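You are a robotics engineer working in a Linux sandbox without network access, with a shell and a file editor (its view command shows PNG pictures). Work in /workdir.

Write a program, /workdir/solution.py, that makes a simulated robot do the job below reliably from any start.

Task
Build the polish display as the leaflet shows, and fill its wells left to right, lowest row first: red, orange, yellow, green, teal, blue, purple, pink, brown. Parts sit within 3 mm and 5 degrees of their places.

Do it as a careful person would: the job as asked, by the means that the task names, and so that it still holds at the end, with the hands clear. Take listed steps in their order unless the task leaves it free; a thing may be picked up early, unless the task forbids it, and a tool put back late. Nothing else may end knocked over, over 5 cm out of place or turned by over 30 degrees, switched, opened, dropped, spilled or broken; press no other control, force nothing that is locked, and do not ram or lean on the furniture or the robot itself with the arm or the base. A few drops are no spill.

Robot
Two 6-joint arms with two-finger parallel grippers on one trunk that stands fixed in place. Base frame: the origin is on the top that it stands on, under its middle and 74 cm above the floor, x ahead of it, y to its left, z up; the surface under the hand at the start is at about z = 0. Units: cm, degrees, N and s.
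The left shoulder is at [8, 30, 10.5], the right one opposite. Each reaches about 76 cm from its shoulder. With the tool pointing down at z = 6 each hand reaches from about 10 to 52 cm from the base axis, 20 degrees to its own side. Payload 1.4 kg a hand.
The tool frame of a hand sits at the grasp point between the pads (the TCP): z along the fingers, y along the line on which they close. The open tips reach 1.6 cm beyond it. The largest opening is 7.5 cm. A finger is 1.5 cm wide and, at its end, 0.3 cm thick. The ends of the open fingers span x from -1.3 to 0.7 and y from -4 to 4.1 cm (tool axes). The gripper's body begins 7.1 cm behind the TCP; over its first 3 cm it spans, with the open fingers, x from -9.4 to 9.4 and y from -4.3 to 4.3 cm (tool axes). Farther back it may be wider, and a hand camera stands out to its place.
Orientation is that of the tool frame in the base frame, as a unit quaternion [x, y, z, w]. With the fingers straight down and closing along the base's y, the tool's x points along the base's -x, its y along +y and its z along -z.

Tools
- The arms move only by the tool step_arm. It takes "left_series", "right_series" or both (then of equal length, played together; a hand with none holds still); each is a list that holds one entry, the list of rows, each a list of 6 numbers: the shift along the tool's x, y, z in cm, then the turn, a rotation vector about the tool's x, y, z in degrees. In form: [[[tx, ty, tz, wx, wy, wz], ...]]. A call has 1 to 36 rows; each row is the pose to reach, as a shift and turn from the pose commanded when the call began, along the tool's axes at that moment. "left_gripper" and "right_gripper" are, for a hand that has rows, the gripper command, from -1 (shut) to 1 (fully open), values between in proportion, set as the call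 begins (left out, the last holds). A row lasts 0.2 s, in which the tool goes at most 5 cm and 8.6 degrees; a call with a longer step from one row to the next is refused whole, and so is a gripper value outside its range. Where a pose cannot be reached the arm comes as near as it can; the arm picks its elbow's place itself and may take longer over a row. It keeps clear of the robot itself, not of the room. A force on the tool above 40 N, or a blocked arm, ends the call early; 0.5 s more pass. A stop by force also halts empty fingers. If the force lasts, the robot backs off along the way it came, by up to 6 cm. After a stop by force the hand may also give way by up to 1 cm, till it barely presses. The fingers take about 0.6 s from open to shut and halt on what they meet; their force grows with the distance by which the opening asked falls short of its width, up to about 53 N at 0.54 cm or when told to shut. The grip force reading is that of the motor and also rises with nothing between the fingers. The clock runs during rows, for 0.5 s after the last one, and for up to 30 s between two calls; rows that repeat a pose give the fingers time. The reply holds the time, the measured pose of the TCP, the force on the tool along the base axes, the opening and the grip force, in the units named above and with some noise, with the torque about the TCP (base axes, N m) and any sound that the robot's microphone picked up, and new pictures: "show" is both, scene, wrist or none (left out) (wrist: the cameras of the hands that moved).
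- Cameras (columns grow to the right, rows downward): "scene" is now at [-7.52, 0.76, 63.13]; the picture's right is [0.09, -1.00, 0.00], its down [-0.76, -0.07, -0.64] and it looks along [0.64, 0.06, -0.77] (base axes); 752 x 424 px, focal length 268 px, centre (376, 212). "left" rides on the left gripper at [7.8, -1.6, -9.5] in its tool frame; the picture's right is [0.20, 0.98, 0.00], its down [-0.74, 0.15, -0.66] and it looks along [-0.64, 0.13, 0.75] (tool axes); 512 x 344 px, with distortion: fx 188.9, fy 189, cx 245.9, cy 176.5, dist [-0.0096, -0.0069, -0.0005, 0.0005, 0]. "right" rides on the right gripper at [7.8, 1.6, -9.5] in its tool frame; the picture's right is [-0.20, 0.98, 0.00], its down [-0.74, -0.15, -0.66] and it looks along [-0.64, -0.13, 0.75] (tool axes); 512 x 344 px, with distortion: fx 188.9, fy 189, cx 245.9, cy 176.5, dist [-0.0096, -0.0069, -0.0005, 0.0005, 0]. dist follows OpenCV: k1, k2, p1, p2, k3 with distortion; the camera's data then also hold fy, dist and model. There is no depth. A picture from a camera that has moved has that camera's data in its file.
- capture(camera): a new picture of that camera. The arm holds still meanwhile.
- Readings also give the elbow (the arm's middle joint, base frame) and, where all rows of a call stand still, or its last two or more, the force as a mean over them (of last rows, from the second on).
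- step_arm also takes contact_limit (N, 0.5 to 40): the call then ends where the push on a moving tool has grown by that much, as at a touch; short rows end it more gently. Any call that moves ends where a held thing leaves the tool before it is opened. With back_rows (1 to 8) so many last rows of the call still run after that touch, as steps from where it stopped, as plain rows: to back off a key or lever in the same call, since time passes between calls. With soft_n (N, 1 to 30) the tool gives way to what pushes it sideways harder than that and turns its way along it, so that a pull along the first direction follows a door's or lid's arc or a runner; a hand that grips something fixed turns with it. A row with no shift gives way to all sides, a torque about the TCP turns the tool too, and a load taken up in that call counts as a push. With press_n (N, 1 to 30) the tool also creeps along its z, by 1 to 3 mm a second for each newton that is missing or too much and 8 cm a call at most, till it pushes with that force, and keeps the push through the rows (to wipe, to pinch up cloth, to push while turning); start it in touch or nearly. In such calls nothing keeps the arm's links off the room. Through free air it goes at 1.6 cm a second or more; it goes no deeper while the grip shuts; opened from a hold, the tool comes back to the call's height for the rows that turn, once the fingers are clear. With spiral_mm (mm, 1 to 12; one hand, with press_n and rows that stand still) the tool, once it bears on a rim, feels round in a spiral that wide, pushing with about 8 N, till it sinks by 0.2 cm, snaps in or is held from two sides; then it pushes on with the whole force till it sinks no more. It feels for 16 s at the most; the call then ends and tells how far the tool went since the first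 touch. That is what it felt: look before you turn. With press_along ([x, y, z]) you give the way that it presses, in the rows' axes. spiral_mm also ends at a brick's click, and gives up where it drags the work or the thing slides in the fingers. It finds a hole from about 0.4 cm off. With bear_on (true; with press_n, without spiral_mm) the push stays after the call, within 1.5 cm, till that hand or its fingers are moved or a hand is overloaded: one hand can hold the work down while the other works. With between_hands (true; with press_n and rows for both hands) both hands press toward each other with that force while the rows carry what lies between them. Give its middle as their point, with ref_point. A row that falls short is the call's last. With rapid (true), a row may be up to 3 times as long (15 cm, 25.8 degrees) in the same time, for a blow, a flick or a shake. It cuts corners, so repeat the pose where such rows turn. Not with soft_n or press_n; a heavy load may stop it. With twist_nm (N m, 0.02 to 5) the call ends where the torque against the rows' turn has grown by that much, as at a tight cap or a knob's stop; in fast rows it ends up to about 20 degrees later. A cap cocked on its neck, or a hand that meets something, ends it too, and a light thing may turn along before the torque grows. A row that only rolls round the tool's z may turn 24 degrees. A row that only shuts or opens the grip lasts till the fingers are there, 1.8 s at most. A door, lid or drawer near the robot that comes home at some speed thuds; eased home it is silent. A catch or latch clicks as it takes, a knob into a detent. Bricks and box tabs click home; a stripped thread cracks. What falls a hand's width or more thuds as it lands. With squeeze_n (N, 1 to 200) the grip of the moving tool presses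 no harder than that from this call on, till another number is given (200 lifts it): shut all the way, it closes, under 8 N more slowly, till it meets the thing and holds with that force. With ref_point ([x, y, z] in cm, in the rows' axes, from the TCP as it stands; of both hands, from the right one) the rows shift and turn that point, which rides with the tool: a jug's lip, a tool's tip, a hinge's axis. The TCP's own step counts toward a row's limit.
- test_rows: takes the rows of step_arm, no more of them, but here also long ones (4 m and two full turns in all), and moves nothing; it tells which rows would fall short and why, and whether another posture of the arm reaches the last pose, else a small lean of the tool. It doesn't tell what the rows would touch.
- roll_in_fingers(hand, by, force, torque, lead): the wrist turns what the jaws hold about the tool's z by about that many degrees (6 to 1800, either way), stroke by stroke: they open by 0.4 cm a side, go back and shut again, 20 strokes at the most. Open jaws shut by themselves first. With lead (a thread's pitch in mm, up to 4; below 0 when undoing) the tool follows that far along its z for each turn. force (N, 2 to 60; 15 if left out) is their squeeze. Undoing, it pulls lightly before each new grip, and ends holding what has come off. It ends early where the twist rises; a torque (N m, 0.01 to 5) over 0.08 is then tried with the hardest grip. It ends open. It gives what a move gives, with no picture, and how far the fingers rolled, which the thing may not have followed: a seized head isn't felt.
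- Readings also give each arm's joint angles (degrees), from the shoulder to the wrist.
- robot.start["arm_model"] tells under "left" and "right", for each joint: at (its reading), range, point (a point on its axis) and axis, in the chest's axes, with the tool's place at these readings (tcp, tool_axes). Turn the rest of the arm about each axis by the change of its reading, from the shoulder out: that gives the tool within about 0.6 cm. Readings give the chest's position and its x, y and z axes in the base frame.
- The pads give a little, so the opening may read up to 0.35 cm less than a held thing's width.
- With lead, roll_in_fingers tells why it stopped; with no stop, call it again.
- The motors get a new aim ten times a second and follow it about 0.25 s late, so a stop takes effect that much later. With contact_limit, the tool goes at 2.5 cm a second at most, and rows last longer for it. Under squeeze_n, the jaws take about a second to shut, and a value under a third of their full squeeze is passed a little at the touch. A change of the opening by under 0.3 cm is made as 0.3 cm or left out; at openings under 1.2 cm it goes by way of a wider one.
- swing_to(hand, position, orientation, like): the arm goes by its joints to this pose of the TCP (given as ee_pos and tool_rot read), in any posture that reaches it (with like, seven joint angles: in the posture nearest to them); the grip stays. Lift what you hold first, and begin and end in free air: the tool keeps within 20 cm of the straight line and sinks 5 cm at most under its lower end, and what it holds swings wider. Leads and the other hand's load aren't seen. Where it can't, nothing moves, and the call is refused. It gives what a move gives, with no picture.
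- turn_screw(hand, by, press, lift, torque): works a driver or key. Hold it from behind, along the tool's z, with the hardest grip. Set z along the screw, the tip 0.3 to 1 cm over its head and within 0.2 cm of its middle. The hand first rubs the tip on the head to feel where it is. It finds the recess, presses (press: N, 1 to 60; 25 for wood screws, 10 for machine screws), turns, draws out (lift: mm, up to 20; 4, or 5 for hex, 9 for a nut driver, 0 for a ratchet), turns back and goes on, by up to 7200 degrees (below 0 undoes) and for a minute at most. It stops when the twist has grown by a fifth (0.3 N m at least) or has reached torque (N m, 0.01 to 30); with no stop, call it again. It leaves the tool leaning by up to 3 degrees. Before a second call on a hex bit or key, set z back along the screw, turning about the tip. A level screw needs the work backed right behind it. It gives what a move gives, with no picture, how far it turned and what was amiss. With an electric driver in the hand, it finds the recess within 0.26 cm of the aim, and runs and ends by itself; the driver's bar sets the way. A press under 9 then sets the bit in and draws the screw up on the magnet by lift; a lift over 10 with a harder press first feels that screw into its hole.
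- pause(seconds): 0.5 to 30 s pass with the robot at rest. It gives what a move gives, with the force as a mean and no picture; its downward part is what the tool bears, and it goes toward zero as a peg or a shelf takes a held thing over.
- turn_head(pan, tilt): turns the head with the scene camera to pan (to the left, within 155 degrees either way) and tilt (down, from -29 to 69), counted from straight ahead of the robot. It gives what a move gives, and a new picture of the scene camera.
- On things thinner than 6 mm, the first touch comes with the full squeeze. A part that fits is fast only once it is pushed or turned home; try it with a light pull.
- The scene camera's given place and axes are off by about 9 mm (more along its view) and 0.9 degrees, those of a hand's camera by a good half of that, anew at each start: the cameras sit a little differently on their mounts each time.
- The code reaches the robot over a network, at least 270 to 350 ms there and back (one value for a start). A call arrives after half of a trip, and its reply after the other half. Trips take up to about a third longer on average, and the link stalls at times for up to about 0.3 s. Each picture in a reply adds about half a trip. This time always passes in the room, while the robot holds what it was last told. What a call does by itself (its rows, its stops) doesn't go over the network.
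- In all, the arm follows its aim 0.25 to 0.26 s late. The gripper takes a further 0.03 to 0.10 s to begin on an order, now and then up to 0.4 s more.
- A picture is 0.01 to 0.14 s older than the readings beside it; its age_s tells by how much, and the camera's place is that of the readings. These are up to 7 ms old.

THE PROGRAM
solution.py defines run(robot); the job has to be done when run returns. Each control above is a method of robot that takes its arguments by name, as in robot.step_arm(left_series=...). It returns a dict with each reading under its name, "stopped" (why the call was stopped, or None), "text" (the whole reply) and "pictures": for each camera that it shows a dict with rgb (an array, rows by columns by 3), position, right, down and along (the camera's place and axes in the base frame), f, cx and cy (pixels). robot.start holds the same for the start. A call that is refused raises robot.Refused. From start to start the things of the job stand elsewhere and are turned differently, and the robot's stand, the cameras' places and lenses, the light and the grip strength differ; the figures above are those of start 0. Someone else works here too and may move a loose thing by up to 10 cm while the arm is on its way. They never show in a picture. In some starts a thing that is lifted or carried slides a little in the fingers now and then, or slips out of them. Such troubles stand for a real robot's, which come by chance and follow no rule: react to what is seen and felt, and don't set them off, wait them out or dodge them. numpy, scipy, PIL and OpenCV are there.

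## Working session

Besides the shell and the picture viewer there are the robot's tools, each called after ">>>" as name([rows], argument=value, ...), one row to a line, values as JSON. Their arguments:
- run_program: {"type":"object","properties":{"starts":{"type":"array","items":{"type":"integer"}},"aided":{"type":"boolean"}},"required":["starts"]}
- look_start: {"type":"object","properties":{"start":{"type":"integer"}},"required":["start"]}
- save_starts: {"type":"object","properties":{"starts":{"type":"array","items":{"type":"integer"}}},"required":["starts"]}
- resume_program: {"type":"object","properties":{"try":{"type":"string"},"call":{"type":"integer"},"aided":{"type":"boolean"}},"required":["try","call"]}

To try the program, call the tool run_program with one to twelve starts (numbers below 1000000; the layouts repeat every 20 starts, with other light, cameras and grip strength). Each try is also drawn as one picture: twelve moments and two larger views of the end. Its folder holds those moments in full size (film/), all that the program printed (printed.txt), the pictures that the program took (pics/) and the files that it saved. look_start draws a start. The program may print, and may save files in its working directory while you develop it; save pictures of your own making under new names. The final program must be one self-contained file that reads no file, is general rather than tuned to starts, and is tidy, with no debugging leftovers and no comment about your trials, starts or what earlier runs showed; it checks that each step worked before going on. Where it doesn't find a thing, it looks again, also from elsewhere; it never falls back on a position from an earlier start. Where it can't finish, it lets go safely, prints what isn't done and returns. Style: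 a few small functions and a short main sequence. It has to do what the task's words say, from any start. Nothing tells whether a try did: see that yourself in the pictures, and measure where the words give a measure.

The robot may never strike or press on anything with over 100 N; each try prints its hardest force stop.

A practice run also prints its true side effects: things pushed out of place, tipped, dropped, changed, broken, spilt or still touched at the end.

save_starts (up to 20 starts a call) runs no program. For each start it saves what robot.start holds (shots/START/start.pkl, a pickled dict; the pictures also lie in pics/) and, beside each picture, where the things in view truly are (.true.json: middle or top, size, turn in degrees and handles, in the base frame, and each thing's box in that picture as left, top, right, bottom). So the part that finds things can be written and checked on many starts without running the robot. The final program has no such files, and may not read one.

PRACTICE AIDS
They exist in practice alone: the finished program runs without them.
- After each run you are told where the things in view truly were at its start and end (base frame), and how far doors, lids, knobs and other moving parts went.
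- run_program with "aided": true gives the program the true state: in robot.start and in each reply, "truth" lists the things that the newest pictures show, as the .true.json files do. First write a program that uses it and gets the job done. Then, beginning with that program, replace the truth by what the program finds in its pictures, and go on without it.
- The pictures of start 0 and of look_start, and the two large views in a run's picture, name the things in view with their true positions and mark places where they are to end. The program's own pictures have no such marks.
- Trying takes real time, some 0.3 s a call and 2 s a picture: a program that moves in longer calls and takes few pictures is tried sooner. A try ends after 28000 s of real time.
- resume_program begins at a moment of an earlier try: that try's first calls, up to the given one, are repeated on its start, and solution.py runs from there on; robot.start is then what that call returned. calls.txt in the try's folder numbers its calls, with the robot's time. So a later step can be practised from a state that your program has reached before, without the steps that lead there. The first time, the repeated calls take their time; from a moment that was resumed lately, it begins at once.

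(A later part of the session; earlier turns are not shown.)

```bash
cd /workdir && cat dev/src/50_robot.py dev/src/60_plan.py
```

```text
# ---------------------------------------------------------------- the robot and what it sees

UNCHARTED = {PANELS: box((24, 60), (-70, 80), (0, 21)), BOTTLES: box((17, 60), (-70, 80), (0, 6))}  # where unfound ones may stand
SEEN = .45  # the share of a thing's edges that must be found


class Trouble(Exception):
    """A step that didn't work."""


class Arm(Hand):
    def __init__(self, world, name, side):
        super().__init__(world.ground, side)
        self.world, self.name, self.held, self.grip = world, name, None, None
        self.mount = Frame(self, CAMERA_MOUNT[side], spread(.38, .4))
        self.camera = Frame(self.mount, np.eye(4), spread(0, 0))
        self.read(world.robot.start)
        self.command, self.free_moves, self.touching, self.aligned = self.reading, 1, False, False

    def read(self, reply):
        self.take(pose(Rotation.from_quat(reply[self.name + '_tool_rot']).as_matrix(), reply[self.name + '_ee_pos']))
        self.opening = reply[self.name + '_width']
        if self.held and self.opening < self.grip['width'] - .55:
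            self.release().found = False

    def bodies(self, frames, opening):
        return hand_bodies(frames[6], opening, self.side) + [(body, frames[k]) for k, body in LINK_BODIES.items()]

    def solids(self, joints=None, opening=None):
        return np.vstack([body.planes @ inv(T) for body, T in self.bodies(self.frames(joints), opening or self.opening)])

    def hold(self, thing, grip):
        """Notes that the pads have shut on a thing, which lines it up with them."""
        thing.attach(self)
        self.held, self.grip, flat, thing.handled = thing, grip, grip['flat'], True
        thing.loosen(spread((.05, .4, .05), (4, .7, 4) if flat else 2.5), self.pose())
        self.filter.tie(self, thing, grip['pose'], np.diag(spread((9, .04, 9), (.6, 90, .6) if flat else 90) ** 2))

    def release(self):
        thing, self.held = self.held, None
        if thing.parent is self:
            thing.attach(self.world.ground)
        return thing

    def play(self, readings, opening=None, touching=False, **options):
        """Takes the tool through poses as the motors read them; tells whether it got through."""
        rows = [(to_step(inv(self.command) @ T) / spread(1, 1)).tolist() for T in readings]
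        if opening is not None:
            options[self.name + '_gripper'] = float(np.clip(2 * opening / FULL_OPENING - 1, -1, 1))
        held = self.held
        reply = self.world.take(self.world.robot.step_arm(**{self.name + '_series': [rows]}, **options))
        self.command, self.touching = readings[-1], touching
        if reply['stopped'] or gap(self.command, self.reading)[0] > 1.5:
            self.command, self.free_moves = self.reading, 0
        elif not touching:
            # The tool comes to rest a little off its command, and differently each time.
            self.free_moves += 1
            self.command = self.command @ to_pose(to_step(inv(self.command) @ self.reading) * max(.2, 1 / self.free_moves))
        if held and not self.held:
            raise Trouble(f'the {held.name} slipped out of the fingers')
        return not reply['stopped'] and gap(readings[-1], self.reading)[0] < 1.5

    def follow(self, tools, **options):
        """Takes the tool through true poses."""
        joints = self.solve(np.array(tools))
        if np.isnan(joints).any():
            raise Trouble(f'out of reach for the {self.name} arm')
        return self.play(self.readings_at(joints), **options)

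    def move(self, tool, **options):
        """Takes the tool straight to a true pose."""
        return self.follow(between(self.pose(), tool), **options)

    def set_opening(self, opening):
        self.play([self.command] * 2, opening, touching=True)


class World:
    def __init__(self, robot):
        self.robot, self.filter, self.things, self.surveying = robot, Filter(), [], False
        self.ground, self.neck = Known(self.filter), Known(self.filter)
        self.furniture = [planes(corners(POLE))]
        self.head = Frame(self.neck, np.eye(4), spread((.5, .5, .8), .6))
        self.left, self.right = self.arms = Arm(self, 'left', 1), Arm(self, 'right', -1)
        self.take(robot.start)

    def add(self, name, kind, *tones):
        self.things.append(Thing(self.ground, name, kind, tones))
        return self.things[-1]

    def found(self):
        return [thing for thing in self.things if thing.found]

    def take(self, reply):
        """Takes in the readings and pictures of a reply."""
        self.pictures = {}
        for arm in self.arms:
            if arm.name + '_ee_pos' in reply:
                arm.read(reply)
        for arm in self.arms:
            if arm.name in reply['pictures']:
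                # An arm that touches something bends by more than its motors tell.
                arm.camera.reset(arm.mount, np.eye(4), spread(.2, .7) if arm.touching else spread(.02, .07))
                own = grown(np.delete(arm.solids(), CAMERA_SOLIDS, 0), .1)
                solids = np.vstack([own, grown(self.other(arm).solids(), .4)])
                self.pictures[arm] = arm.lens = Picture(reply['pictures'][arm.name], arm.camera, solids)
        if 'scene' in reply['pictures']:
            data = reply['pictures']['scene']
            self.neck.place = pose(Rotation.from_matrix(np.c_[data['right'], data['down'], data['along']]).as_matrix(), data['position'])
            self.pictures[self.head] = Picture(data, self.head, grown(np.vstack([arm.solids() for arm in self.arms]), 1))
        return reply

    def other(self, arm):
        return self.right if arm is self.left else self.left

    def solids(self, without=(), floor=TRAY_TOP):
        """The table, the furniture and the things that no hand holds."""
        skip = (*without, *(arm.held for arm in self.arms))
        table = planes(corners(box(400, 400, (-30, floor))))
        walls = [planes(corners(wall) + self.foot.middle()) for wall in WALLS if self.foot.found]
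        unfound = {thing.kind for thing in self.things if not thing.found and self.surveying and self.foot.found}
        zones = [planes(corners(zone)) for kind, zone in UNCHARTED.items() if kind in unfound]
        return np.vstack([[table] + walls + zones + self.furniture] + [thing.solids() for thing in self.found() if thing not in skip])

    def fit(self, picture, frame, edges, tones, least=SEEN, jump=None):
        """Finds edges that ride on a frame in the picture and corrects the estimate; gives the share found.
        jump is the covariance of a sudden move that the frame may have made."""
        if len(edges) < 15:
            return 0
        guess, derivative, covariance = self.filter.relation(frame, picture.camera)
        share, information, vector, step = EdgeFit(picture, edges, tones, guess, covariance).best()
        if share < .75 and jump is not None:
            moved = EdgeFit(picture, edges, tones, guess, covariance + jump).best()
            if moved[0] > max(share + .15, least + .1):
                self.filter.covariance[frame.block, frame.block] += jump
                share, information, vector, step = moved
        if share > least:
            # However many edges there are, blur and shading leave a bias of some tenths of a pixel.
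            middle = edges[:, :3].mean(0)
            bias = norm(apply(guess, middle)) * .2 / picture.focal[0]
            lever = adjoint(shift(*middle))
            floor = lever @ np.diag(spread(bias, bias / norm(edges[:, :3].std(0)) / DEG) ** 2) @ lever.T
            soften = inv(np.eye(6) + information @ floor)
            self.filter.correct(derivative, soften @ information, soften @ vector)
        return share

    def edges_in_view(self, picture, thing):
        T, camera = thing.pose(), picture.camera.pose()
        edges = seen_edges(thing.shape, apply(inv(T), camera[:3, 3]))
        edges = edges[picture.contains(apply(inv(camera) @ T, edges[:, :3]))]
        others = [grown(other.solids(), .1 if other.parent is self.ground else -.05) for other in self.found() if other is not thing]
        return edges[~hidden(camera[:3, 3], apply(T, edges[:, :3]), np.vstack(others + [picture.robot()]))] if len(edges) else edges

    def observe(self, things, target=None):
        """Fits things to the newest pictures; tells whether the target, which may have moved, was seen."""
        seen = False
        for thing in things:
            if not thing.found or thing.kind is LEAFLETS:
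                continue
            jump = None
            if thing is target and thing.parent in self.arms:
                jump = thing.doubt(spread((1.2, .05, 1.2), (1, 9, 1)), thing.parent.pose())
            elif thing is target:
                jump = thing.doubt(spread((1.5, 1.5, .02), (0, 0, 8)), shift(*thing.middle()))
            for picture in self.pictures.values():
                seen |= self.fit(picture, thing, self.edges_in_view(picture, thing), thing.tones, jump=jump) > SEEN and thing is target
        return seen

    def look(self, arms, things, target=None):
        """Takes pictures with the hands' cameras, once the arms have come to rest, and fits things to them."""
        self.take(self.robot.step_arm(**{arm.name + '_series': [[[0.] * 6] * 2] for arm in arms}, show='wrist'))
        return self.observe(things, target)

    def calibrate(self, arm):
        """Finds how the hand's camera sits, from the open fingers in its newest picture."""
        return self.fit(self.pictures[arm], arm, finger_edges(arm.opening), ('black',), .8)


# ---------------------------------------------------------------- planning

REST = {side: np.array([20. * side, -25, -15, -35, 0, 0]) for side in (1, -1)}


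def distances(points, solids):
    """How far points lie outside solids, at least; solids are (..., 6, 4) and points (..., n, 3)."""
    return (points @ np.swapaxes(solids[..., :3], -1, -2) + solids[..., None, :, 3]).max(-1)


def clearance(bodies, solids, enough=3.):
    """For bodies, each with an array of poses, the room left to the solids at each pose."""
    room = np.full(len(bodies[0][1]), float(enough))
    for body, poses in bodies:
        points, radii = body.balls[:, :3], body.balls[:, 3]
        middle = points.mean(0)
        rough = distances(poses[:, :3] @ np.r_[middle, 1], solids) - (norm(points - middle, axis=1) + radii).max()
        solid, at = np.nonzero(rough < np.minimum(room, enough))
        for i in range(0, len(at), 500):
            near = (solids[solid[i:i + 500]] @ poses[at[i:i + 500]]).astype(np.float32)
            fine = (near @ np.c_[points, np.ones(len(points))].T.astype(np.float32)).max(1) - radii
            np.minimum.at(room, at[i:i + 500], fine.min(1))
    return room


def room_at(arm, joints, solids, opening, load=None, enough=3.):
    """The room that an arm has at a series of joint angles, to solids and to itself; load is a shape and its pose in the hand."""
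    frames = arm.frames(joints)
    bodies = arm.bodies(frames, opening) + ([(load[0], frames[6] @ load[1])] if load else [])
    room = clearance(bodies[:4] + bodies[5:], solids, enough)
    for k in (0, 1):
        ends = [(body, inv(frames[k]) @ T) for body, T in bodies[:4] + bodies[7:]]
        room = np.minimum(room, 3 * (clearance(ends, LINK_BODIES[k].planes, 1 + enough / 3) - 1))
    return room


def surroundings(arm, floor=TRAY_TOP):
    """All that an arm must keep clear of as things stand."""
    other = arm.world.other(arm)
    return np.vstack([arm.world.solids(floor=floor), other.solids()] + ([other.held.solids()] if other.held else []))


def obstacles(arm, without=(), floor=TRAY_TOP):
    """All that an arm must keep clear of once the other has made way."""
    return np.vstack([arm.world.solids(without, floor), arm.world.other(arm).solids(REST[-arm.side], FULL_OPENING)])


def load_of(arm):
    return arm.held and (arm.held.shape, arm.held.local)


def sweep(arm, start, goal, cm):
    """Joint angles from start to goal, in steps in which no part of the hand goes much farther than cm."""
    tools = arm.frames(np.linspace(start, goal, 7))[6]
    tips = apply(tools, [(0, 0, 8), (9, 0, -10), (-9, 0, -10), (0, 10, 0)])
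    return np.linspace(start, goal, int(6 * norm(np.diff(tips, axis=0), axis=-1).max() / cm) + 2)


def find_route(arm, goal, opening, margin):
    """Joint angles between which the arm can go straight, from where it is to the goal; None if none are found."""
    start, solids, load = arm.true_joints(), surroundings(arm), load_of(arm)
    ends = np.array([start, goal])
    end_room, end_places = room_at(arm, ends, solids, opening, load), arm.frames(ends)[6][:, :3, 3]

    def is_free(a, b):
        joints = sweep(arm, a, b, 1.6)
        away = norm(arm.frames(joints)[6][:, None, :3, 3] - end_places, axis=-1)
        need = np.minimum(margin, (end_room - .25 + .12 * away).min(1))
        return all((room_at(arm, joints[k::3], solids, opening, load, margin) >= need[k::3]).all() for k in range(min(3, len(joints))))

    def shorten(route):
        last = next(k for k in range(len(route) - 1, 0, -1) if k == 1 or is_free(route[0], route[k]))
        return [route[0]] + (shorten(route[last:]) if last < len(route) - 1 else [route[-1]])

    if end_room[1] < -.2:
        return None
    if is_free(start, goal):
        return [start, goal]
    trees = [[start]], [[goal]]
    for attempt in range(400):
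        own, other = trees[attempt % 2], trees[1 - attempt % 2]
        branch = own[RANDOM.integers(len(own))]
        tool = arm.frames(branch[-1])[6]
        if attempt % 6 < 4:
            via = arm.solve(shift(*RANDOM.normal((-2, 0, 6), 4)) @ tool @ to_pose(RANDOM.normal(size=6) * spread(0, 12) - (0, 0, 2, 0, 0, 0)))
        else:
            via = branch[-1] + RANDOM.uniform(0, .6) * (other[0][0] - branch[-1]) + RANDOM.normal((0, -8, -12, 0, 0, 0), 12)
        if arm.joint_room(via) > 2 and is_free(branch[-1], via):
            own.append(branch + [via])
            for partner in sorted(other, key=lambda b: norm(b[-1] - via))[:2]:
                if is_free(via, partner[-1]):
                    return shorten((own[-1] + partner[::-1])[::-1 if attempt % 2 else 1])
    return None


def make_way(arm, solids):
    """Sends an idle arm to its rest if it is near solids."""
    if not arm.held and room_at(arm, arm.true_joints()[None], solids, arm.opening, enough=4)[0] < 3.9:
        travel(arm, REST[arm.side])


def travel(arm, goal, opening=None):
    """Takes the arm through free air to true joint angles."""
    if np.isnan(goal).any():
        raise Trouble(f'out of reach for the {arm.name} arm')
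    widest = max(arm.opening, opening or 0)
    route = find_route(arm, goal, widest, 2.5) or find_route(arm, goal, widest, 1.2)
    if not route:
        raise Trouble(f'no free way for the {arm.name} arm')
    for a, b in zip(route, route[1:]):
        steps = len(sweep(arm, a, b, 3.)) + int(np.abs(b - a).max() / 12)
        while True:
            share = np.linspace(0, 1, steps + 1)
            readings = arm.readings_at(a + (b - a) * ((share + share * share * (3 - 2 * share)) / 2)[:, None])
            readings[0] = arm.command
            if (np.max([gap(*pair) for pair in zip(readings[1:], readings[2:])] + [(0, 0)], axis=0) < (4.5, 8)).all():
                break
            steps += 2
        for first in range(1, len(readings), 36):
            if not arm.play(readings[first:first + 36], opening):
                raise Trouble(f'the {arm.name} arm was stopped on its way')


def view_doubt(arm, joints, targets, solids, point):
    """How unsure one picture from these joint angles would leave things near a point; targets are shapes with their poses."""
    camera, lens = arm.frames(joints)[6] @ CAMERA_MOUNT[arm.side], arm.lens
    solids = np.vstack([solids, grown(np.delete(arm.solids(joints), CAMERA_SOLIDS, 0), .6)])
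    doubt = 0
    for shape, T in targets:
        edges = seen_edges(shape, apply(inv(T), camera[:3, 3]))[::2]
        edges = edges[lens.contains(apply(inv(camera) @ T, edges[:, :3]), 20)]
        others = [other.planes @ inv(U) for other, U in targets if U is not T]
        edges = edges[~hidden(camera[:3, 3], apply(T, edges[:, :3]), np.vstack([solids] + [grown(o, -.05) for o in others]))]
        _, normals, derivative = EdgeFit(lens, edges, (), inv(camera) @ T, None).lay(np.zeros(6))
        rows = np.einsum('ni,nij->nj', normals, derivative) @ adjoint(shift(*apply(inv(T), point)))
        doubt += np.diag(inv(rows.T @ rows + np.diag(spread(.5, 3) ** -2.))) @ (1, 1, 1, 20, 20, 20)
    return doubt


def viewpoints(arm, point, near, far, n=4000):
    """Random joint angles at which the hand's camera has a point in the part of its picture that the hand leaves free."""
    way = unit(RANDOM.normal(size=(n, 3)))
    way[:, 2] = -np.abs(way[:, 2])
    right = unit(np.cross(Z, way) + RANDOM.normal(size=(n, 3)) * .4)
    down = unit(np.cross(way, right))
    cameras = shift(*(point - way * RANDOM.uniform(near, far, (n, 1))).T)
    cameras[:, :3, :3] = np.stack([np.cross(down, way), down, way], -1)
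    cameras = cameras @ turn(Y, RANDOM.uniform(-25, 25, n)) @ turn(X, RANDOM.uniform(-32, -15, n))
    joints = arm.solve(cameras @ inv(CAMERA_MOUNT[arm.side]))
    return joints[arm.joint_room(joints) > 4]


def find_view(arm, targets, point, solids):
    """The joint angles from which the hand's camera best sees shapes at their poses, near a point; None if there are none."""
    joints = np.vstack([arm.true_joints(), viewpoints(arm, point, 15, 45)])
    blocking = np.vstack([solids] + [shape.planes @ inv(T) for shape, T in targets])
    joints = joints[room_at(arm, joints, blocking, arm.opening, enough=3.) > 2.9][:60]
    return min(joints, default=None, key=lambda q: view_doubt(arm, q, targets, solids, point) * (1 + norm(q - arm.true_joints()) / 300))
```

```bash
cd /workdir && cat dev/src/65_grips.py dev/src/70_skills.py
```

```text
# ---------------------------------------------------------------- choosing grips

APPROACH = shift(z=-np.array([0, 2, 4.5, 9]))  # the way between a grip and its stand-off
FINGER_GAP, RELEASE_GAP, LIFT = .7, .35, 4.


def strain(arm, tools, openings, solids, least=.15):
    """The cost of candidates, each a series of tool poses; infinite where one is out of reach or has too little room."""
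    joints = arm.solve(tools)
    openings, slack = np.broadcast_to(openings, joints.shape[:2]), arm.joint_room(joints).min(1)
    room = np.where(slack > 3, 1.5, -9.)
    for k in range(tools.shape[1]):
        ok = room > least
        if ok.any():
            room[ok] = np.minimum(room[ok], room_at(arm, joints[ok, k], solids, openings[ok, k], enough=1.5))
    twist = ((joints[:, 0, 4:] / 80) ** 2).sum(1)
    return np.where(room > least, .6 / np.maximum(room - least + .3, .3) + 8 / np.maximum(slack, 3) + twist, np.inf)


def picking_costs(arm, thing, grips):
    tools = thing.pose() @ grips['pose'][:, None]
    solids = obstacles(arm, floor=min(TRAY_TOP, thing.lowest()) + .1)
    cost = strain(arm, tools @ APPROACH, grips['width'][:, None] + 2 * FINGER_GAP, solids)
    ok = cost < np.inf
    cost[ok] += strain(arm, shift(z=LIFT) @ tools[ok], grips['width'][ok, None], obstacles(arm, [thing])) / 4
    return cost + grips['carrying']


def inserting_costs(arm, thing, grips, seat, allowance=0.):
    """The cost of putting a thing on its seat, for each grip and each of its ways in."""
    world, ways = arm.world, thing.kind.ways
    places = world.foot.pose() @ seat @ np.concatenate([ways[:, [-1] * 4 + [4, 0]], shift(z=1.5) @ ways[:, :1]], 1)
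    tools = places @ grips['pose'][:, None, None] @ shift(z=-np.array([0, 2, 4.5, 7, 0, 0, 0]))
    widths = np.repeat(grips['width'], len(ways))[:, None] + np.r_[[2 * RELEASE_GAP] * 4, 0, 0, 0]
    cost = strain(arm, tools.reshape(-1, 7, 4, 4), widths, obstacles(arm, [thing]), thing.kind.room - allowance)
    own = clearance(hand_bodies(grips['pose'], grips['width'] + 2 * RELEASE_GAP, arm.side), thing.shape.planes)
    return cost.reshape(len(grips), -1) + np.where(own > .15 - allowance, grips['inserting'], np.inf)[:, None]


def find_handover(giver, held, thing, costs):
    """Where the giver, with the grip held, can pass a thing to the other hand in one of the cheapest of its grips.
    Gives the giver's joint angles and the other hand's grip."""
    world, taker = giver.world, giver.world.other(giver)
    order = np.argsort(costs)[:min(300, np.isfinite(costs).sum())]
    grips, costs, room = thing.kind.grips[order], costs[order], 1.5
    for back, retreat in ((0, 0), (2, 0), (4.5, 0), (9, 0), (0, 2), (0, 4.5)) if len(order) else ():
        bodies = hand_bodies(held['pose'] @ shift(z=-retreat), held['width'] + (2 * FINGER_GAP if back == 0 else 0), giver.side)
        solids = np.vstack([body.planes @ inv(T) for body, T in bodies] + [thing.shape.planes] * (retreat == 0))
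        bodies = hand_bodies(grips['pose'] @ shift(z=-back), grips['width'] + (2 * FINGER_GAP if retreat == 0 else 0), taker.side)
        room = np.minimum(room, clearance(bodies, solids, 1.5))
    if not np.any(room > .35) or not len(order):
        return None
    grips, costs = grips[room > .35][:60], (costs + .6 / np.maximum(room, .1))[room > .35][:60]
    tools = shift(*RANDOM.uniform((16, -14, 12), (40, 14, 34), (5000, 3)).T)
    tools[:, :3, :3] = Rotation.from_quat(RANDOM.normal(size=(5000, 4))).as_matrix()
    tools = tools[giver.joint_room(giver.solve(tools)) > 8][:500]
    places = tools @ inv(held['pose'])
    slack = np.minimum(taker.joint_room(taker.solve(places[:, None] @ grips['pose'])), giver.joint_room(giver.solve(tools))[:, None])
    total = np.where(slack > 8, costs + 10 / np.maximum(slack, 8) + .04 * tools[:, 2:3, 3], np.inf)
    total[clearance([(thing.shape, places)], world.solids([thing])) < 2.9] = np.inf
    best = np.argsort(total, axis=None)[:min(400, np.isfinite(total).sum())]
    where, which = np.unravel_index(best, total.shape)
    takes, widths = places[where, None] @ grips['pose'][which, None] @ APPROACH, grips['width'][which, None] + 2 * FINGER_GAP
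    free = strain(giver, tools[where, None] @ APPROACH[::3], held['width'] + 2 * FINGER_GAP, world.solids([thing]), 1.4)
    free += strain(taker, takes, widths, world.solids([thing]), 1.4)
    for k in np.flatnonzero(free < np.inf)[:40]:
        joints = giver.solve(tools[where[k]])
        if strain(taker, takes[k:k + 1], widths[k], giver.solids(joints, held['width']), .3)[0] < np.inf:
            return joints, grips[which[k]]
    return None


def plan_handover(giver, held, thing, inserting, twice=True):
    """A handover after which the thing can be put in, or else can be handed back so that it can."""
    taker = giver.world.other(giver)
    plan = find_handover(giver, held, thing, inserting[taker])
    for _ in range(6 if twice and not plan else 0):
        via = find_handover(giver, held, thing, thing.kind.grips['carrying'] + RANDOM.uniform(0, 4, len(thing.kind.grips)))
        if via and find_handover(taker, via[1], thing, inserting[giver]):
            return via
    return plan


def inserting_table(world, thing, seat):
    return {arm: inserting_costs(arm, thing, thing.kind.grips, seat).min(1) for arm in world.arms}


def plan_pick(world, thing, seat):
    """The arm and the grip with which to pick a thing up; where it can, the same that put it in."""
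    grips, inserting = thing.kind.grips, inserting_table(world, thing, seat)
    picking = np.array([picking_costs(arm, thing, grips) for arm in world.arms])
    picking += RANDOM.uniform(0, .05 + .5 * thing.misses, picking.shape)
    total = picking + [inserting[arm] for arm in world.arms]
    if total.min() < np.inf:
        side, index = np.unravel_index(total.argmin(), total.shape)
        return world.arms[side], grips[index]
    best = np.argsort(picking, axis=None)[:np.isfinite(picking).sum()]
    for twice, candidates in ((False, best[:150]), (True, best[:30:3])):
        for side, index in zip(*np.unravel_index(candidates, picking.shape)):
            if plan_handover(world.arms[side], grips[index], thing, inserting, twice):
                return world.arms[side], grips[index]
    raise Trouble(f'no grip fits the {thing.name}')


# ---------------------------------------------------------------- handling the parts

def close_in(arm, thing, grip):
    """Brings the open fingers round a thing, checking on the way that it is still there, and shuts them."""
    world, opening = arm.world, grip['width'] + 2 * FINGER_GAP
    other = world.other(arm)
    watching = world.arms if other.held is thing else [arm]
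    make_way(other, np.vstack([arm.solids(q) for q in arm.solve(thing.pose() @ grip['pose'] @ APPROACH[::3])]))
    travel(arm, arm.solve(thing.pose() @ grip['pose'] @ APPROACH[-1]), opening)
    stand_off = arm.pose()
    try:
        for step in (2, 0, 0, 0, None):
            if not world.look(watching, world.things if step == 2 else [thing], thing):
                thing.found = other.held is thing
                raise Trouble(f'the {thing.name} is not where it was')
            tool = thing.pose() @ grip['pose']
            if step is None or gap(arm.pose(), tool)[0] < .15:
                break
            solids = surroundings(arm, min(TRAY_TOP, thing.lowest()))
            if strain(arm, (tool @ APPROACH[:3])[None], opening, solids, -.05)[0] == np.inf:
                raise Trouble(f'that grip no longer fits the {thing.name}')
            if gap(arm.pose(), tool @ APPROACH[step + 1])[0] > 1.5 and step < 2 and gap(arm.pose(), tool)[0] > 2 and abs(apply(inv(tool), arm.pose()[:3, 3])[1]) > .5:
                raise Trouble(f'the {thing.name} has moved')
            if not arm.move(tool @ APPROACH[step], contact_limit=12):
                raise Trouble(f'the fingers met something at the {thing.name}')
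        arm.set_opening(0)
        if not -.45 < arm.opening - grip['width'] < .25:
            arm.set_opening(min(FULL_OPENING, max(arm.opening, grip['width']) + 2 * FINGER_GAP))
            raise Trouble(f'the fingers missed the {thing.name}')
    except Trouble:
        arm.move(stand_off)
        raise


def pick(arm, thing, grip):
    close_in(arm, thing, grip)
    if thing.kind is PANELS and thing.pose()[2, 2] > .9 and thing.lowest() > .55:
        arm.world.furniture.append(planes(apply(thing.pose(), corners(RACK))))
    arm.hold(thing, grip)
    if not arm.move(shift(z=LIFT) @ arm.pose()):
        raise Trouble(f'the {thing.name} is stuck')


def hand_over(giver, joints, grip):
    thing, taker = giver.held, giver.world.other(giver)
    make_way(taker, np.vstack([giver.solids(joints), thing.shape.planes @ inv(giver.frames(joints)[6] @ thing.local)]))
    travel(giver, joints)
    close_in(taker, thing, grip)
    taker.hold(thing, grip)
    giver.release()
    giver.set_opening(giver.opening + 2 * FINGER_GAP)
    giver.move(giver.pose() @ APPROACH[-1])


def site(world, seat):
    """Where a seat is now: the display sways a little, so it goes by the parts that carry the seat."""
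    seated = [thing for thing in world.things if thing.seat is not None]
    carriers = [thing for thing in seated if thing.kind is SHELVES and norm(thing.seat[[0, 2], 3] - seat[[0, 2], 3]) < 1]
    carriers = carriers or [thing for thing in seated if thing.kind is PANELS and seat[2, 3] > FOOT_TOP]
    offsets = [apply(thing.local @ inv(thing.seat), seat[:3, 3]) - seat[:3, 3] for thing in carriers]
    return world.foot.pose() @ shift(*np.mean(offsets or [(0, 0, 0)], axis=0)) @ seat


def misfit(world, thing, seat):
    """How far a thing's underside is off a seat, sideways and upward, and by how many degrees it is turned."""
    errors = inv(site(world, seat)) @ thing.pose() @ turn(Z, np.arange(0, 360, thing.kind.span))
    error = errors[errors[:, 0, 0].argmax()]
    base = corners(thing.shape.bounds)[::2]
    moves = apply(error, base) - base
    return norm(moves[:, :2], axis=1).max(), moves[:, 2].max(), gap(error, np.eye(4))[1]


def watch(arm, thing, place, keep_clear):
    """Brings an idle arm's camera to where it sees a thing at a place, and the display."""
    world = arm.world
    marks = sorted([t for t in world.things if t.seat is not None and t is not thing], key=lambda t: norm(t.middle() - place[:3, 3]))
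    marks = [t for t in marks if t.kind is not BOTTLES][:2] or [world.foot]
    targets = [(thing.shape, place)] + [(t.shape, t.pose()) for t in marks]
    view = find_view(arm, targets, place[:3, 3], np.vstack([world.solids(marks + [thing]), grown(keep_clear, .5)]))
    if view is not None:
        travel(arm, view)


def insert(arm, seat, way):
    """Works the held thing into its seat, lets go once it is in, and checks that it sits there."""
    world, thing = arm.world, arm.held
    display = [world.foot] + [t for t in world.things if t.seat is not None and t.kind is not BOTTLES]

    def tools(poses):
        return site(world, seat) @ poses @ inv(thing.local)

    hover = arm.solve(tools(shift(z=1.5) @ way[0]))
    swept = np.vstack([arm.solids(hover), arm.solids(arm.solve(tools(way[-1])))])
    make_way(world.other(arm), np.vstack([swept, thing.shape.planes @ inv(site(world, seat) @ way[0])]))
    travel(arm, hover)
    watch(world.other(arm), thing, site(world, seat) @ way[0], swept)
    thing.loosen(spread((.5, .03, .5), (.5, 3, .5)), arm.pose())
    for step in range(5):
        if not (world.look(world.arms, display + [thing], thing) and arm.held):
            raise Trouble(f'the {thing.name} is not seen in the fingers')
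        if step == 4 or step and gap(arm.pose(), tools(way[0]))[0] < .13:
            break
        arm.move(tools(way[0]))
    arm.follow(tools(shift(*RANDOM.normal(size=2) * min(.1, .05 * thing.misses)) @ way[1:]), touching=True, contact_limit=25)
    for part in display[1:]:
        part.loosen(spread((0, .1, 0), (.5, 0, 0)) if part.kind is PANELS else spread((0, .15, 0), 0))
    thing.loosen(spread(.4, 2.5))
    seen = world.look(world.arms, display + [thing], thing)
    sideways, upward, _ = misfit(world, thing, seat)
    if not seen or sideways > .35 or upward > .8:
        arm.move(shift(z=3.5) @ arm.pose())
        raise Trouble(f'the {thing.name} did not go in')
    arm.release()
    arm.set_opening(arm.grip['width'] + 2 * RELEASE_GAP)
    arm.move(arm.pose() @ shift(z=-7))
    for part in display[1:]:
        part.reset(world.foot, part.seat, seated_doubt(part))
    thing.reset(world.foot, seat, spread(.2, 1.5))
    seen = world.look(world.arms, display + [thing], thing)
    sideways, upward, degrees = misfit(world, thing, seat)
    if not seen or max(sideways, upward) > .3 or degrees > 4:
        thing.attach(world.ground)
        thing.found = seen
        raise Trouble(f'the {thing.name} does not sit right')
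    thing.seat = seat
    thing.reset(world.foot, seat, seated_doubt(thing))


def seated_doubt(thing):
    return spread((.03, .03, .02), (.3, .05, .15)) if thing.kind is PANELS else spread((.04, .04 + .005 * thing.seat[2, 3], .02), .3)


def advance(world, things, seat):
    """Takes the next step toward getting one of these things on the seat."""
    arm = next((arm for arm in world.arms if arm.held), None)
    thing = arm.held if arm else min(things, key=lambda t: t.middle()[1] + 10 * t.misses)
    try:
        if not arm:
            pick(*(lambda arm, grip: (arm, thing, grip))(*plan_pick(world, thing, seat)))
            return
        held = np.array([arm.grip], GRIP)
        held['pose'] = inv(thing.local)
        costs = inserting_costs(arm, thing, held, seat, .2)[0]
        if costs.min() < np.inf:
            insert(arm, seat, thing.kind.ways[(costs + RANDOM.uniform(0, thing.misses, len(costs))).argmin()])
            return
        plan = plan_handover(arm, held[0], thing, inserting_table(world, thing, seat))
        if not plan:
            raise Trouble(f'no way to get the {thing.name} to its seat')
        hand_over(arm, *plan)
    except Trouble as trouble:
        thing.misses += 1
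        print(f'Trying again: {trouble}.')
```

```bash
cd /workdir && cat dev/src/80_search.py dev/src/90_main.py dev/x_dbg.py dev/build.sh
```

```text
# ---------------------------------------------------------------- finding the parts

TABLE = box((2, 66), (-62, 76), 0)


class Evidence:
    """A picture in the tones of a thing, with NaN where the robot or a known thing could be taken for it."""

    def __init__(self, world, picture, thing):
        self.picture, camera = picture, picture.camera.pose()
        self.eye, self.to_camera = camera[:3, 3], inv(camera)
        pixels = np.stack(np.meshgrid(*(np.arange(1., n, 4) for n in picture.size)), -1)
        rays = unit(picture.rays(pixels)) @ camera[:3, :3].T
        ends = self.eye + rays * (self.eye[2] / np.maximum(-rays[:, 2:], .1))
        alike = [t for t in world.found() if t.kind is LEAFLETS or t.tones[0] in TONES or thing.tones[0] not in TONES]
        solids = np.vstack([grown(t.solids(), .2) for t in alike] + [picture.robot()])
        covered = np.concatenate([hidden(self.eye, part, solids) for part in np.array_split(ends, 10)]).reshape(pixels.shape[:2])
        mask = cv2.resize(np.where(covered, np.nan, 0), tuple(picture.size), interpolation=cv2.INTER_NEAREST).astype(np.float32)
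        mask[[0, -1]] = mask[:, [0, -1]] = np.nan
        self.images = [cv2.GaussianBlur(np.maximum(picture.tone(tone), .25), (0, 0), .8) + mask for tone in thing.tones]
        self.near_tone = cv2.dilate(np.nan_to_num(self.images[0]), np.ones((7, 7))) - (.85 if thing.tones[0] == 'white' else .6)

    def has_tone(self, points):
        return sample(self.near_tone, self.picture.project(apply(self.to_camera, points))) > 0

    def contrast(self, poses, edges, reach):
        """For each pose of a shape, how clearly its tones end at its edges, from -1 to 1, and the share of them in view."""
        place, face1, face2, radius, tone, is_rim = edges[:, :3], edges[:, 6:9], edges[:, 9:12], edges[:, 12:13], edges[:, 13], edges[:, 14:]
        eyes = np.einsum('nji,nj->ni', poses[:, :3, :3], self.eye - poses[:, :3, 3])
        facing1, facing2 = (eyes @ face.T - (place * face).sum(1) for face in (face1, face2))
        shows = np.where(is_rim.T, facing1 > 0, facing1 * facing2 < 0)
        out = np.where(is_rim, face2, .75 * (face1 + face2))
        inner, outer = (self.picture.project(apply(self.to_camera @ poses, place + (radius + s * reach) * out)) for s in (-1, 1))
        steps = np.choose(tone.astype(int), [sample(image, inner) - sample(image, outer) for image in self.images])
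        total = shows.sum(1) + 1
        return (np.tanh(4 * np.nan_to_num(steps)) * shows).sum(1) / total, (shows & ~np.isnan(steps)).sum(1) / total


def likeliest_pose(views, thing):
    """The pose on the table at which a thing matches the evidence best."""
    kind, edges = thing.kind, thing.shape.edges
    rests = np.array(kind.rests if thing.handled or kind is BOTTLES else kind.rests[:1])
    yaw, top = (180, TRAY_TOP) if kind.loose else (25, 0)

    def poses(guesses):
        return shift(*guesses.T[:3]) @ turn(Z, guesses[:, 3]) @ rests[guesses[:, 4].astype(int)]

    def scores(guesses, reach, count):
        some, places = edges[RANDOM.permutation(len(edges))[:count]], poses(guesses)
        clear, in_view = np.sum([view.contrast(places, some, reach) for view in views], axis=0)
        return clear / (in_view + 1) - .02 * (guesses[:, 2] - top / 2) ** 2 - .02 * (guesses[:, 4] >= 1)

    batches = []
    for _ in range(20 * len(rests) if kind.loose else 8):
        guesses = RANDOM.uniform((*TABLE[:2, 0], 0, -yaw, 0), (*TABLE[:2, 1], top, yaw, len(rests)), (20000, 5))
        cores = apply(poses(guesses), thing.shape.balls[:, :3].mean(0, keepdims=True))[:, 0]
        votes = np.sum([view.has_tone(cores) for view in views], axis=0)
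        guesses = guesses[votes >= max(1, (votes.max() + 1) // 2)]
        if len(guesses):
            batches.append(guesses[np.argsort(-scores(guesses, .7, 40))[:10 if kind.loose else 30]])
    if not batches:
        return None
    guesses = np.vstack(batches)
    scatter = np.linspace(0, 1.5, 30)[:, None] * (1, 1, .5, 2 / norm(np.ptp(thing.shape.bounds[:2], axis=1)) / DEG, 0)
    for keep, reach, count in ((len(guesses), 0, 200), (120, .7, 70), (50, .6, 120), (20, .5, 200), (8, .4, 300), (4, .4, 400)):
        tries = guesses[:keep, None] + RANDOM.normal(size=(30, 5))[:30 if reach else 1] * scatter[:30 if reach else 1] * reach
        score = scores(tries.reshape(-1, 5), reach or .7, count).reshape(len(tries), -1)
        order = np.argsort(-score.max(1))
        guesses = tries[order, score.argmax(1)[order]]
    return poses(guesses)[0]


def detect(world, pictures, thing):
    """Looks for a thing all over some pictures. One picture vouches for a white thing; others need two from different sides."""
    views = [Evidence(world, picture, thing) for picture in pictures]
    T = likeliest_pose(views, thing)
    if T is None:
        return
    middle, witnesses = apply(T, thing.shape.middle), []
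    for view in views:
        clear, in_view = np.ravel(view.contrast(T[None], thing.shape.edges, .4))
        thing.log.append((clear, in_view))
        if clear > .3:
            witnesses.append(view)
    if not witnesses:
        return
    thing.hint, rays = middle, unit(middle - [view.eye for view in witnesses])
    if thing.tones[0] == 'white' or (rays @ rays.T).min() < np.cos(20 * DEG):
        camera = witnesses[-1].picture.camera
        thing.reset(camera, inv(camera.pose()) @ T, spread(.6, 4))
        thing.attach(world.ground)
        loose = thing.kind.loose
        height, tilt = (.05, .2) if thing.kind is FEET else (.5, 3)
        lying = thing.doubt(spread((9, 9, height), (tilt, tilt, 90)), shift(*middle))
        world.filter.tie(thing, world.ground, shift(z=TRAY_TOP / 2 * loose - apply(T, thing.shape.balls[:, :3])[:, 2].min()) @ T, lying)
        thing.found = max(world.fit(view.picture, thing, world.edges_in_view(view.picture, thing), thing.tones) for view in witnesses[::-1]) > .45


def peer(arm, spot, pictures):
    """Takes a picture of a spot with a hand's camera, from above and from a new side; None if it can't get there."""
    world = arm.world
    joints = viewpoints(arm, spot, 22, 42, 8000)
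    joints = joints[room_at(arm, joints, obstacles(arm), arm.opening) > 2.9]
    if arm.held or not len(joints):
        return None
    eyes = (arm.frames(joints)[6] @ CAMERA_MOUNT[arm.side])[:, :3, 3]
    rays, earlier = unit(spot - eyes), unit(spot - [picture.camera.pose()[:3, 3] for picture in pictures])
    goal = joints[(np.maximum((rays @ earlier.T).max(1), .85) + .4 * rays[:, 2] + norm(joints - REST[arm.side], axis=1) / 1500).argmin()]
    make_way(world.other(arm), arm.solids(goal))
    travel(arm, goal)
    world.look([arm], world.things)
    return world.pictures[arm]


def overview(world, pan):
    """Takes a picture with the head's camera."""
    world.take(world.robot.turn_head(pan=pan, tilt=55))
    world.observe(world.things)
    return world.pictures[world.head]


def search_pictures(world, wanted, pictures):
    """Takes pictures from more and more places, mostly of the spots where the wanted things seem to be."""
    for arm in world.arms:
        if not arm.held:
            travel(arm, REST[arm.side])
    for pan in (20, -15, 0, 40, -35):
        if len(pictures) < 2 or not world.foot.found:
            yield overview(world, pan)
    for arm in world.arms:
        if not arm.aligned:
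            arm.aligned = True
            yield peer(arm, world.foot.middle() + 8 * arm.side * Y, pictures)
    for attempt in range(12):
        hints = [thing.hint for thing in wanted if not thing.found and thing.hint is not None]
        spot = hints[attempt % len(hints)] if hints and attempt % 3 < 2 else world.foot.middle() + RANDOM.uniform((-20, -50, 2), (15, 45, 2))
        near, far = world.arms[::1 if spot[1] > 0 else -1]
        yield peer(near, spot, pictures) or peer(far, spot, pictures)


def search(world, wanted):
    """Looks for all missing things until the wanted ones are found."""
    pictures, count = [], len(world.filter.blocks)
    source = filter(None, search_pictures(world, wanted, pictures))
    while not all(thing.found for thing in wanted) and (picture := next(source, None)):
        picture.camera = Frame(picture.camera, np.eye(4), spread(0, 0))
        picture.camera.attach(world.ground)
        pictures.append(picture)
        for thing in world.things:
            if not thing.found:
                thing.log = []
                detect(world, pictures[:2] + pictures[2:][-4:], thing)
    world.filter.truncate(count)


def survey(world):
    """Learns how the hands' cameras sit, lifts the hands out of the way and finds the parts."""
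    for arm in world.arms:
        world.calibrate(arm)
    for arm in world.arms:
        arm.move(shift(0, -2 * arm.side, 6) @ arm.pose() @ turn(Y, -20))
    world.surveying = True
    search(world, world.things)
    world.surveying = False
# ---------------------------------------------------------------- the job

COLOURS = 'red', 'orange', 'yellow', 'green', 'teal', 'blue', 'purple', 'pink', 'brown'


def list_steps(world):
    """The leaflet's steps in their order, each as the parts that can go on a seat, and that seat on the foot."""
    world.add('leaflet', LEAFLETS, 'white')
    world.foot = world.add('foot', FEET, 'white')
    panels = [world.add('side panel', PANELS, 'black') for _ in range(2)]
    shelves = [world.add('shelf', SHELVES, 'white') for _ in range(3)]
    rail, *rows, top = (shift(x, 0, SLOT_FLOOR + height) for _, _, height, x, _, _ in STEPS)
    wells = [row @ shift(0, y, WELL_FLOOR) for row in rows for y in WELL_Y]
    return ([(panels, shift(0, y, SLOT_FLOOR)) for y in (SLOT_Y, -SLOT_Y)] + [(shelves, row) for row in rows]
            + [([world.add('rail', RAILS, 'gold')], rail)]
            + [([world.add(colour + ' bottle', BOTTLES, colour, 'gold')], well) for colour, well in zip(COLOURS, wells)]
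            + [([world.add('header', HEADERS, 'rose')], top)])


def install(world, things, seat):
    for _ in range(20):
        if any(thing.seat is seat for thing in things):
            return
        search(world, things)
        advance(world, [thing for thing in things if thing.seat is None], seat)
    raise Trouble(f'the {things[0].name} is not in its place')


def run(robot):
    world = World(robot)
    steps = list_steps(world)
    survey(world)
    for things, seat in steps:
        install(world, things, seat)
# ---- dev only: logging, overlays, recording
import pickle, time
np.set_printoptions(precision=2,suppress=True,linewidth=170)
class Rec:
    """records all replies, so that they can be played again offline"""
    def __init__(s,robot): s.robot=robot; s.start=robot.start; s.Refused=robot.Refused; s.n=0; s.log=[('start',{},robot.start)]; s.truth=robot.start.get('truth') or []; s.last=robot.start
    def __getattr__(s,name):
        def call(**k):
            r=getattr(s.robot,name)(**k); s.n+=1; s.last=r
            if r.get('truth'): s.truth=r['truth']
            if r['stopped']: say('STOP',r['stopped'][:90])
            s.log.append((name,k,{a:b for a,b in r.items()} if KEEP else None)); return r
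        return call
KEEP=False; W=[None]; LOGF=open('log.txt','w'); T0=time.time()
def say(*a,loud=False):
    t='[%d] '%(W[0].robot.n if W[0] else 0)+' '.join(map(str,a)); LOGF.write(t+'\n'); LOGF.flush()
    if loud: print(t)
def tru(thing):
    key={'side panel':'panel'}.get(thing.name,thing.name.split()[0]+(' gel' if thing.kind is BOTTLES else ''))
    c=[t for t in W[0].robot.truth if key in t['name']]
    if not c: return '-'
    m=thing.middle(); t=min(c,key=lambda t:norm(m-t['centre']))
    return 'T%s y%d t%d d%s t%d'%(t['centre'],t['yaw'],t['tilt'],(m-t['centre']).round(2),np.degrees(np.arccos(np.clip(thing.pose()[2,2],-1,1))))
def st(T): return str((to_step(T)/spread(1,1)).round(2))
_fit=World.fit
def _dfit(self,picture,frame,edges,tones,least=SEEN,jump=None):
    share=_fit(self,picture,frame,edges,tones,least,jump)
    if len(edges)>=15: picture.__dict__.setdefault('marks',[]).append((getattr(frame,'name','?'),share,picture.project(apply(inv(picture.camera.pose())@frame.pose(),edges[:,:3]))))
    return share
World.fit=_dfit
def draw(p,name,flip,k=2):
    im=cv2.resize((255*(np.clip(p.rgb[...,::-1],0,255)/255.)**.75).astype(np.uint8),None,fx=k,fy=k,interpolation=cv2.INTER_CUBIC)
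    for _,share,b in getattr(p,'marks',[]):
        for q in b: cv2.circle(im,tuple(int(round(v*16)) for v in np.clip((q+.5)*k-.5,-9e3,9e3)),10,(0,0,255) if share>SEEN else (255,0,255),-1,cv2.LINE_AA,4)
    if flip: im=cv2.rotate(im,cv2.ROTATE_180)
    cv2.putText(im,name,(5,22),0,.7,(0,200,0),2); cv2.imwrite('d'+name+'.jpg',im,[1,88])
def dump(w):
    for key,p in w.pictures.items():
        draw(p,'%03d_%s'%(w.robot.n,getattr(key,'name','scene')),key is not w.head)
        say('  see',getattr(key,'name','scene'),' '.join('%s %.2f'%(m[0].split()[0][:4],m[1]) for m in getattr(p,'marks',[])))
_obs=World.observe
def _dobs(self,things,target=None):
    r=_obs(self,things,target); dump(self)
    if target: say('   target',target.name,r,tru(target))
    return r
World.observe=_dobs
_wi=World.__init__
def _dwi(self,robot): _wi(self,Rec(robot)); W[0]=self
World.__init__=_dwi
_det=detect
def detect(world,pictures,thing):
    t0=time.time(); _det(world,pictures,thing)
    say('  detect',thing.name,'FOUND '+tru(thing) if thing.found else 'hint %s'%thing.hint,' '.join('%.2f/%.2f'%v for v in getattr(thing,'log',[])),'%.1fs'%(time.time()-t0))
    if thing.found:
        for key,p in world.pictures.items(): draw(p,'%03d_%s'%(world.robot.n,getattr(key,'name','scene')),key is not world.head)
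def save(): pickle.dump(W[0].robot.log,open('rec.pkl','wb'))
#!/bin/bash
# build.sh [extra files] -> solution.py
cd /workdir; cat dev/src/*.py "$@" > solution.py; python3 -c "import ast;ast.parse(open('solution.py').read())"
```

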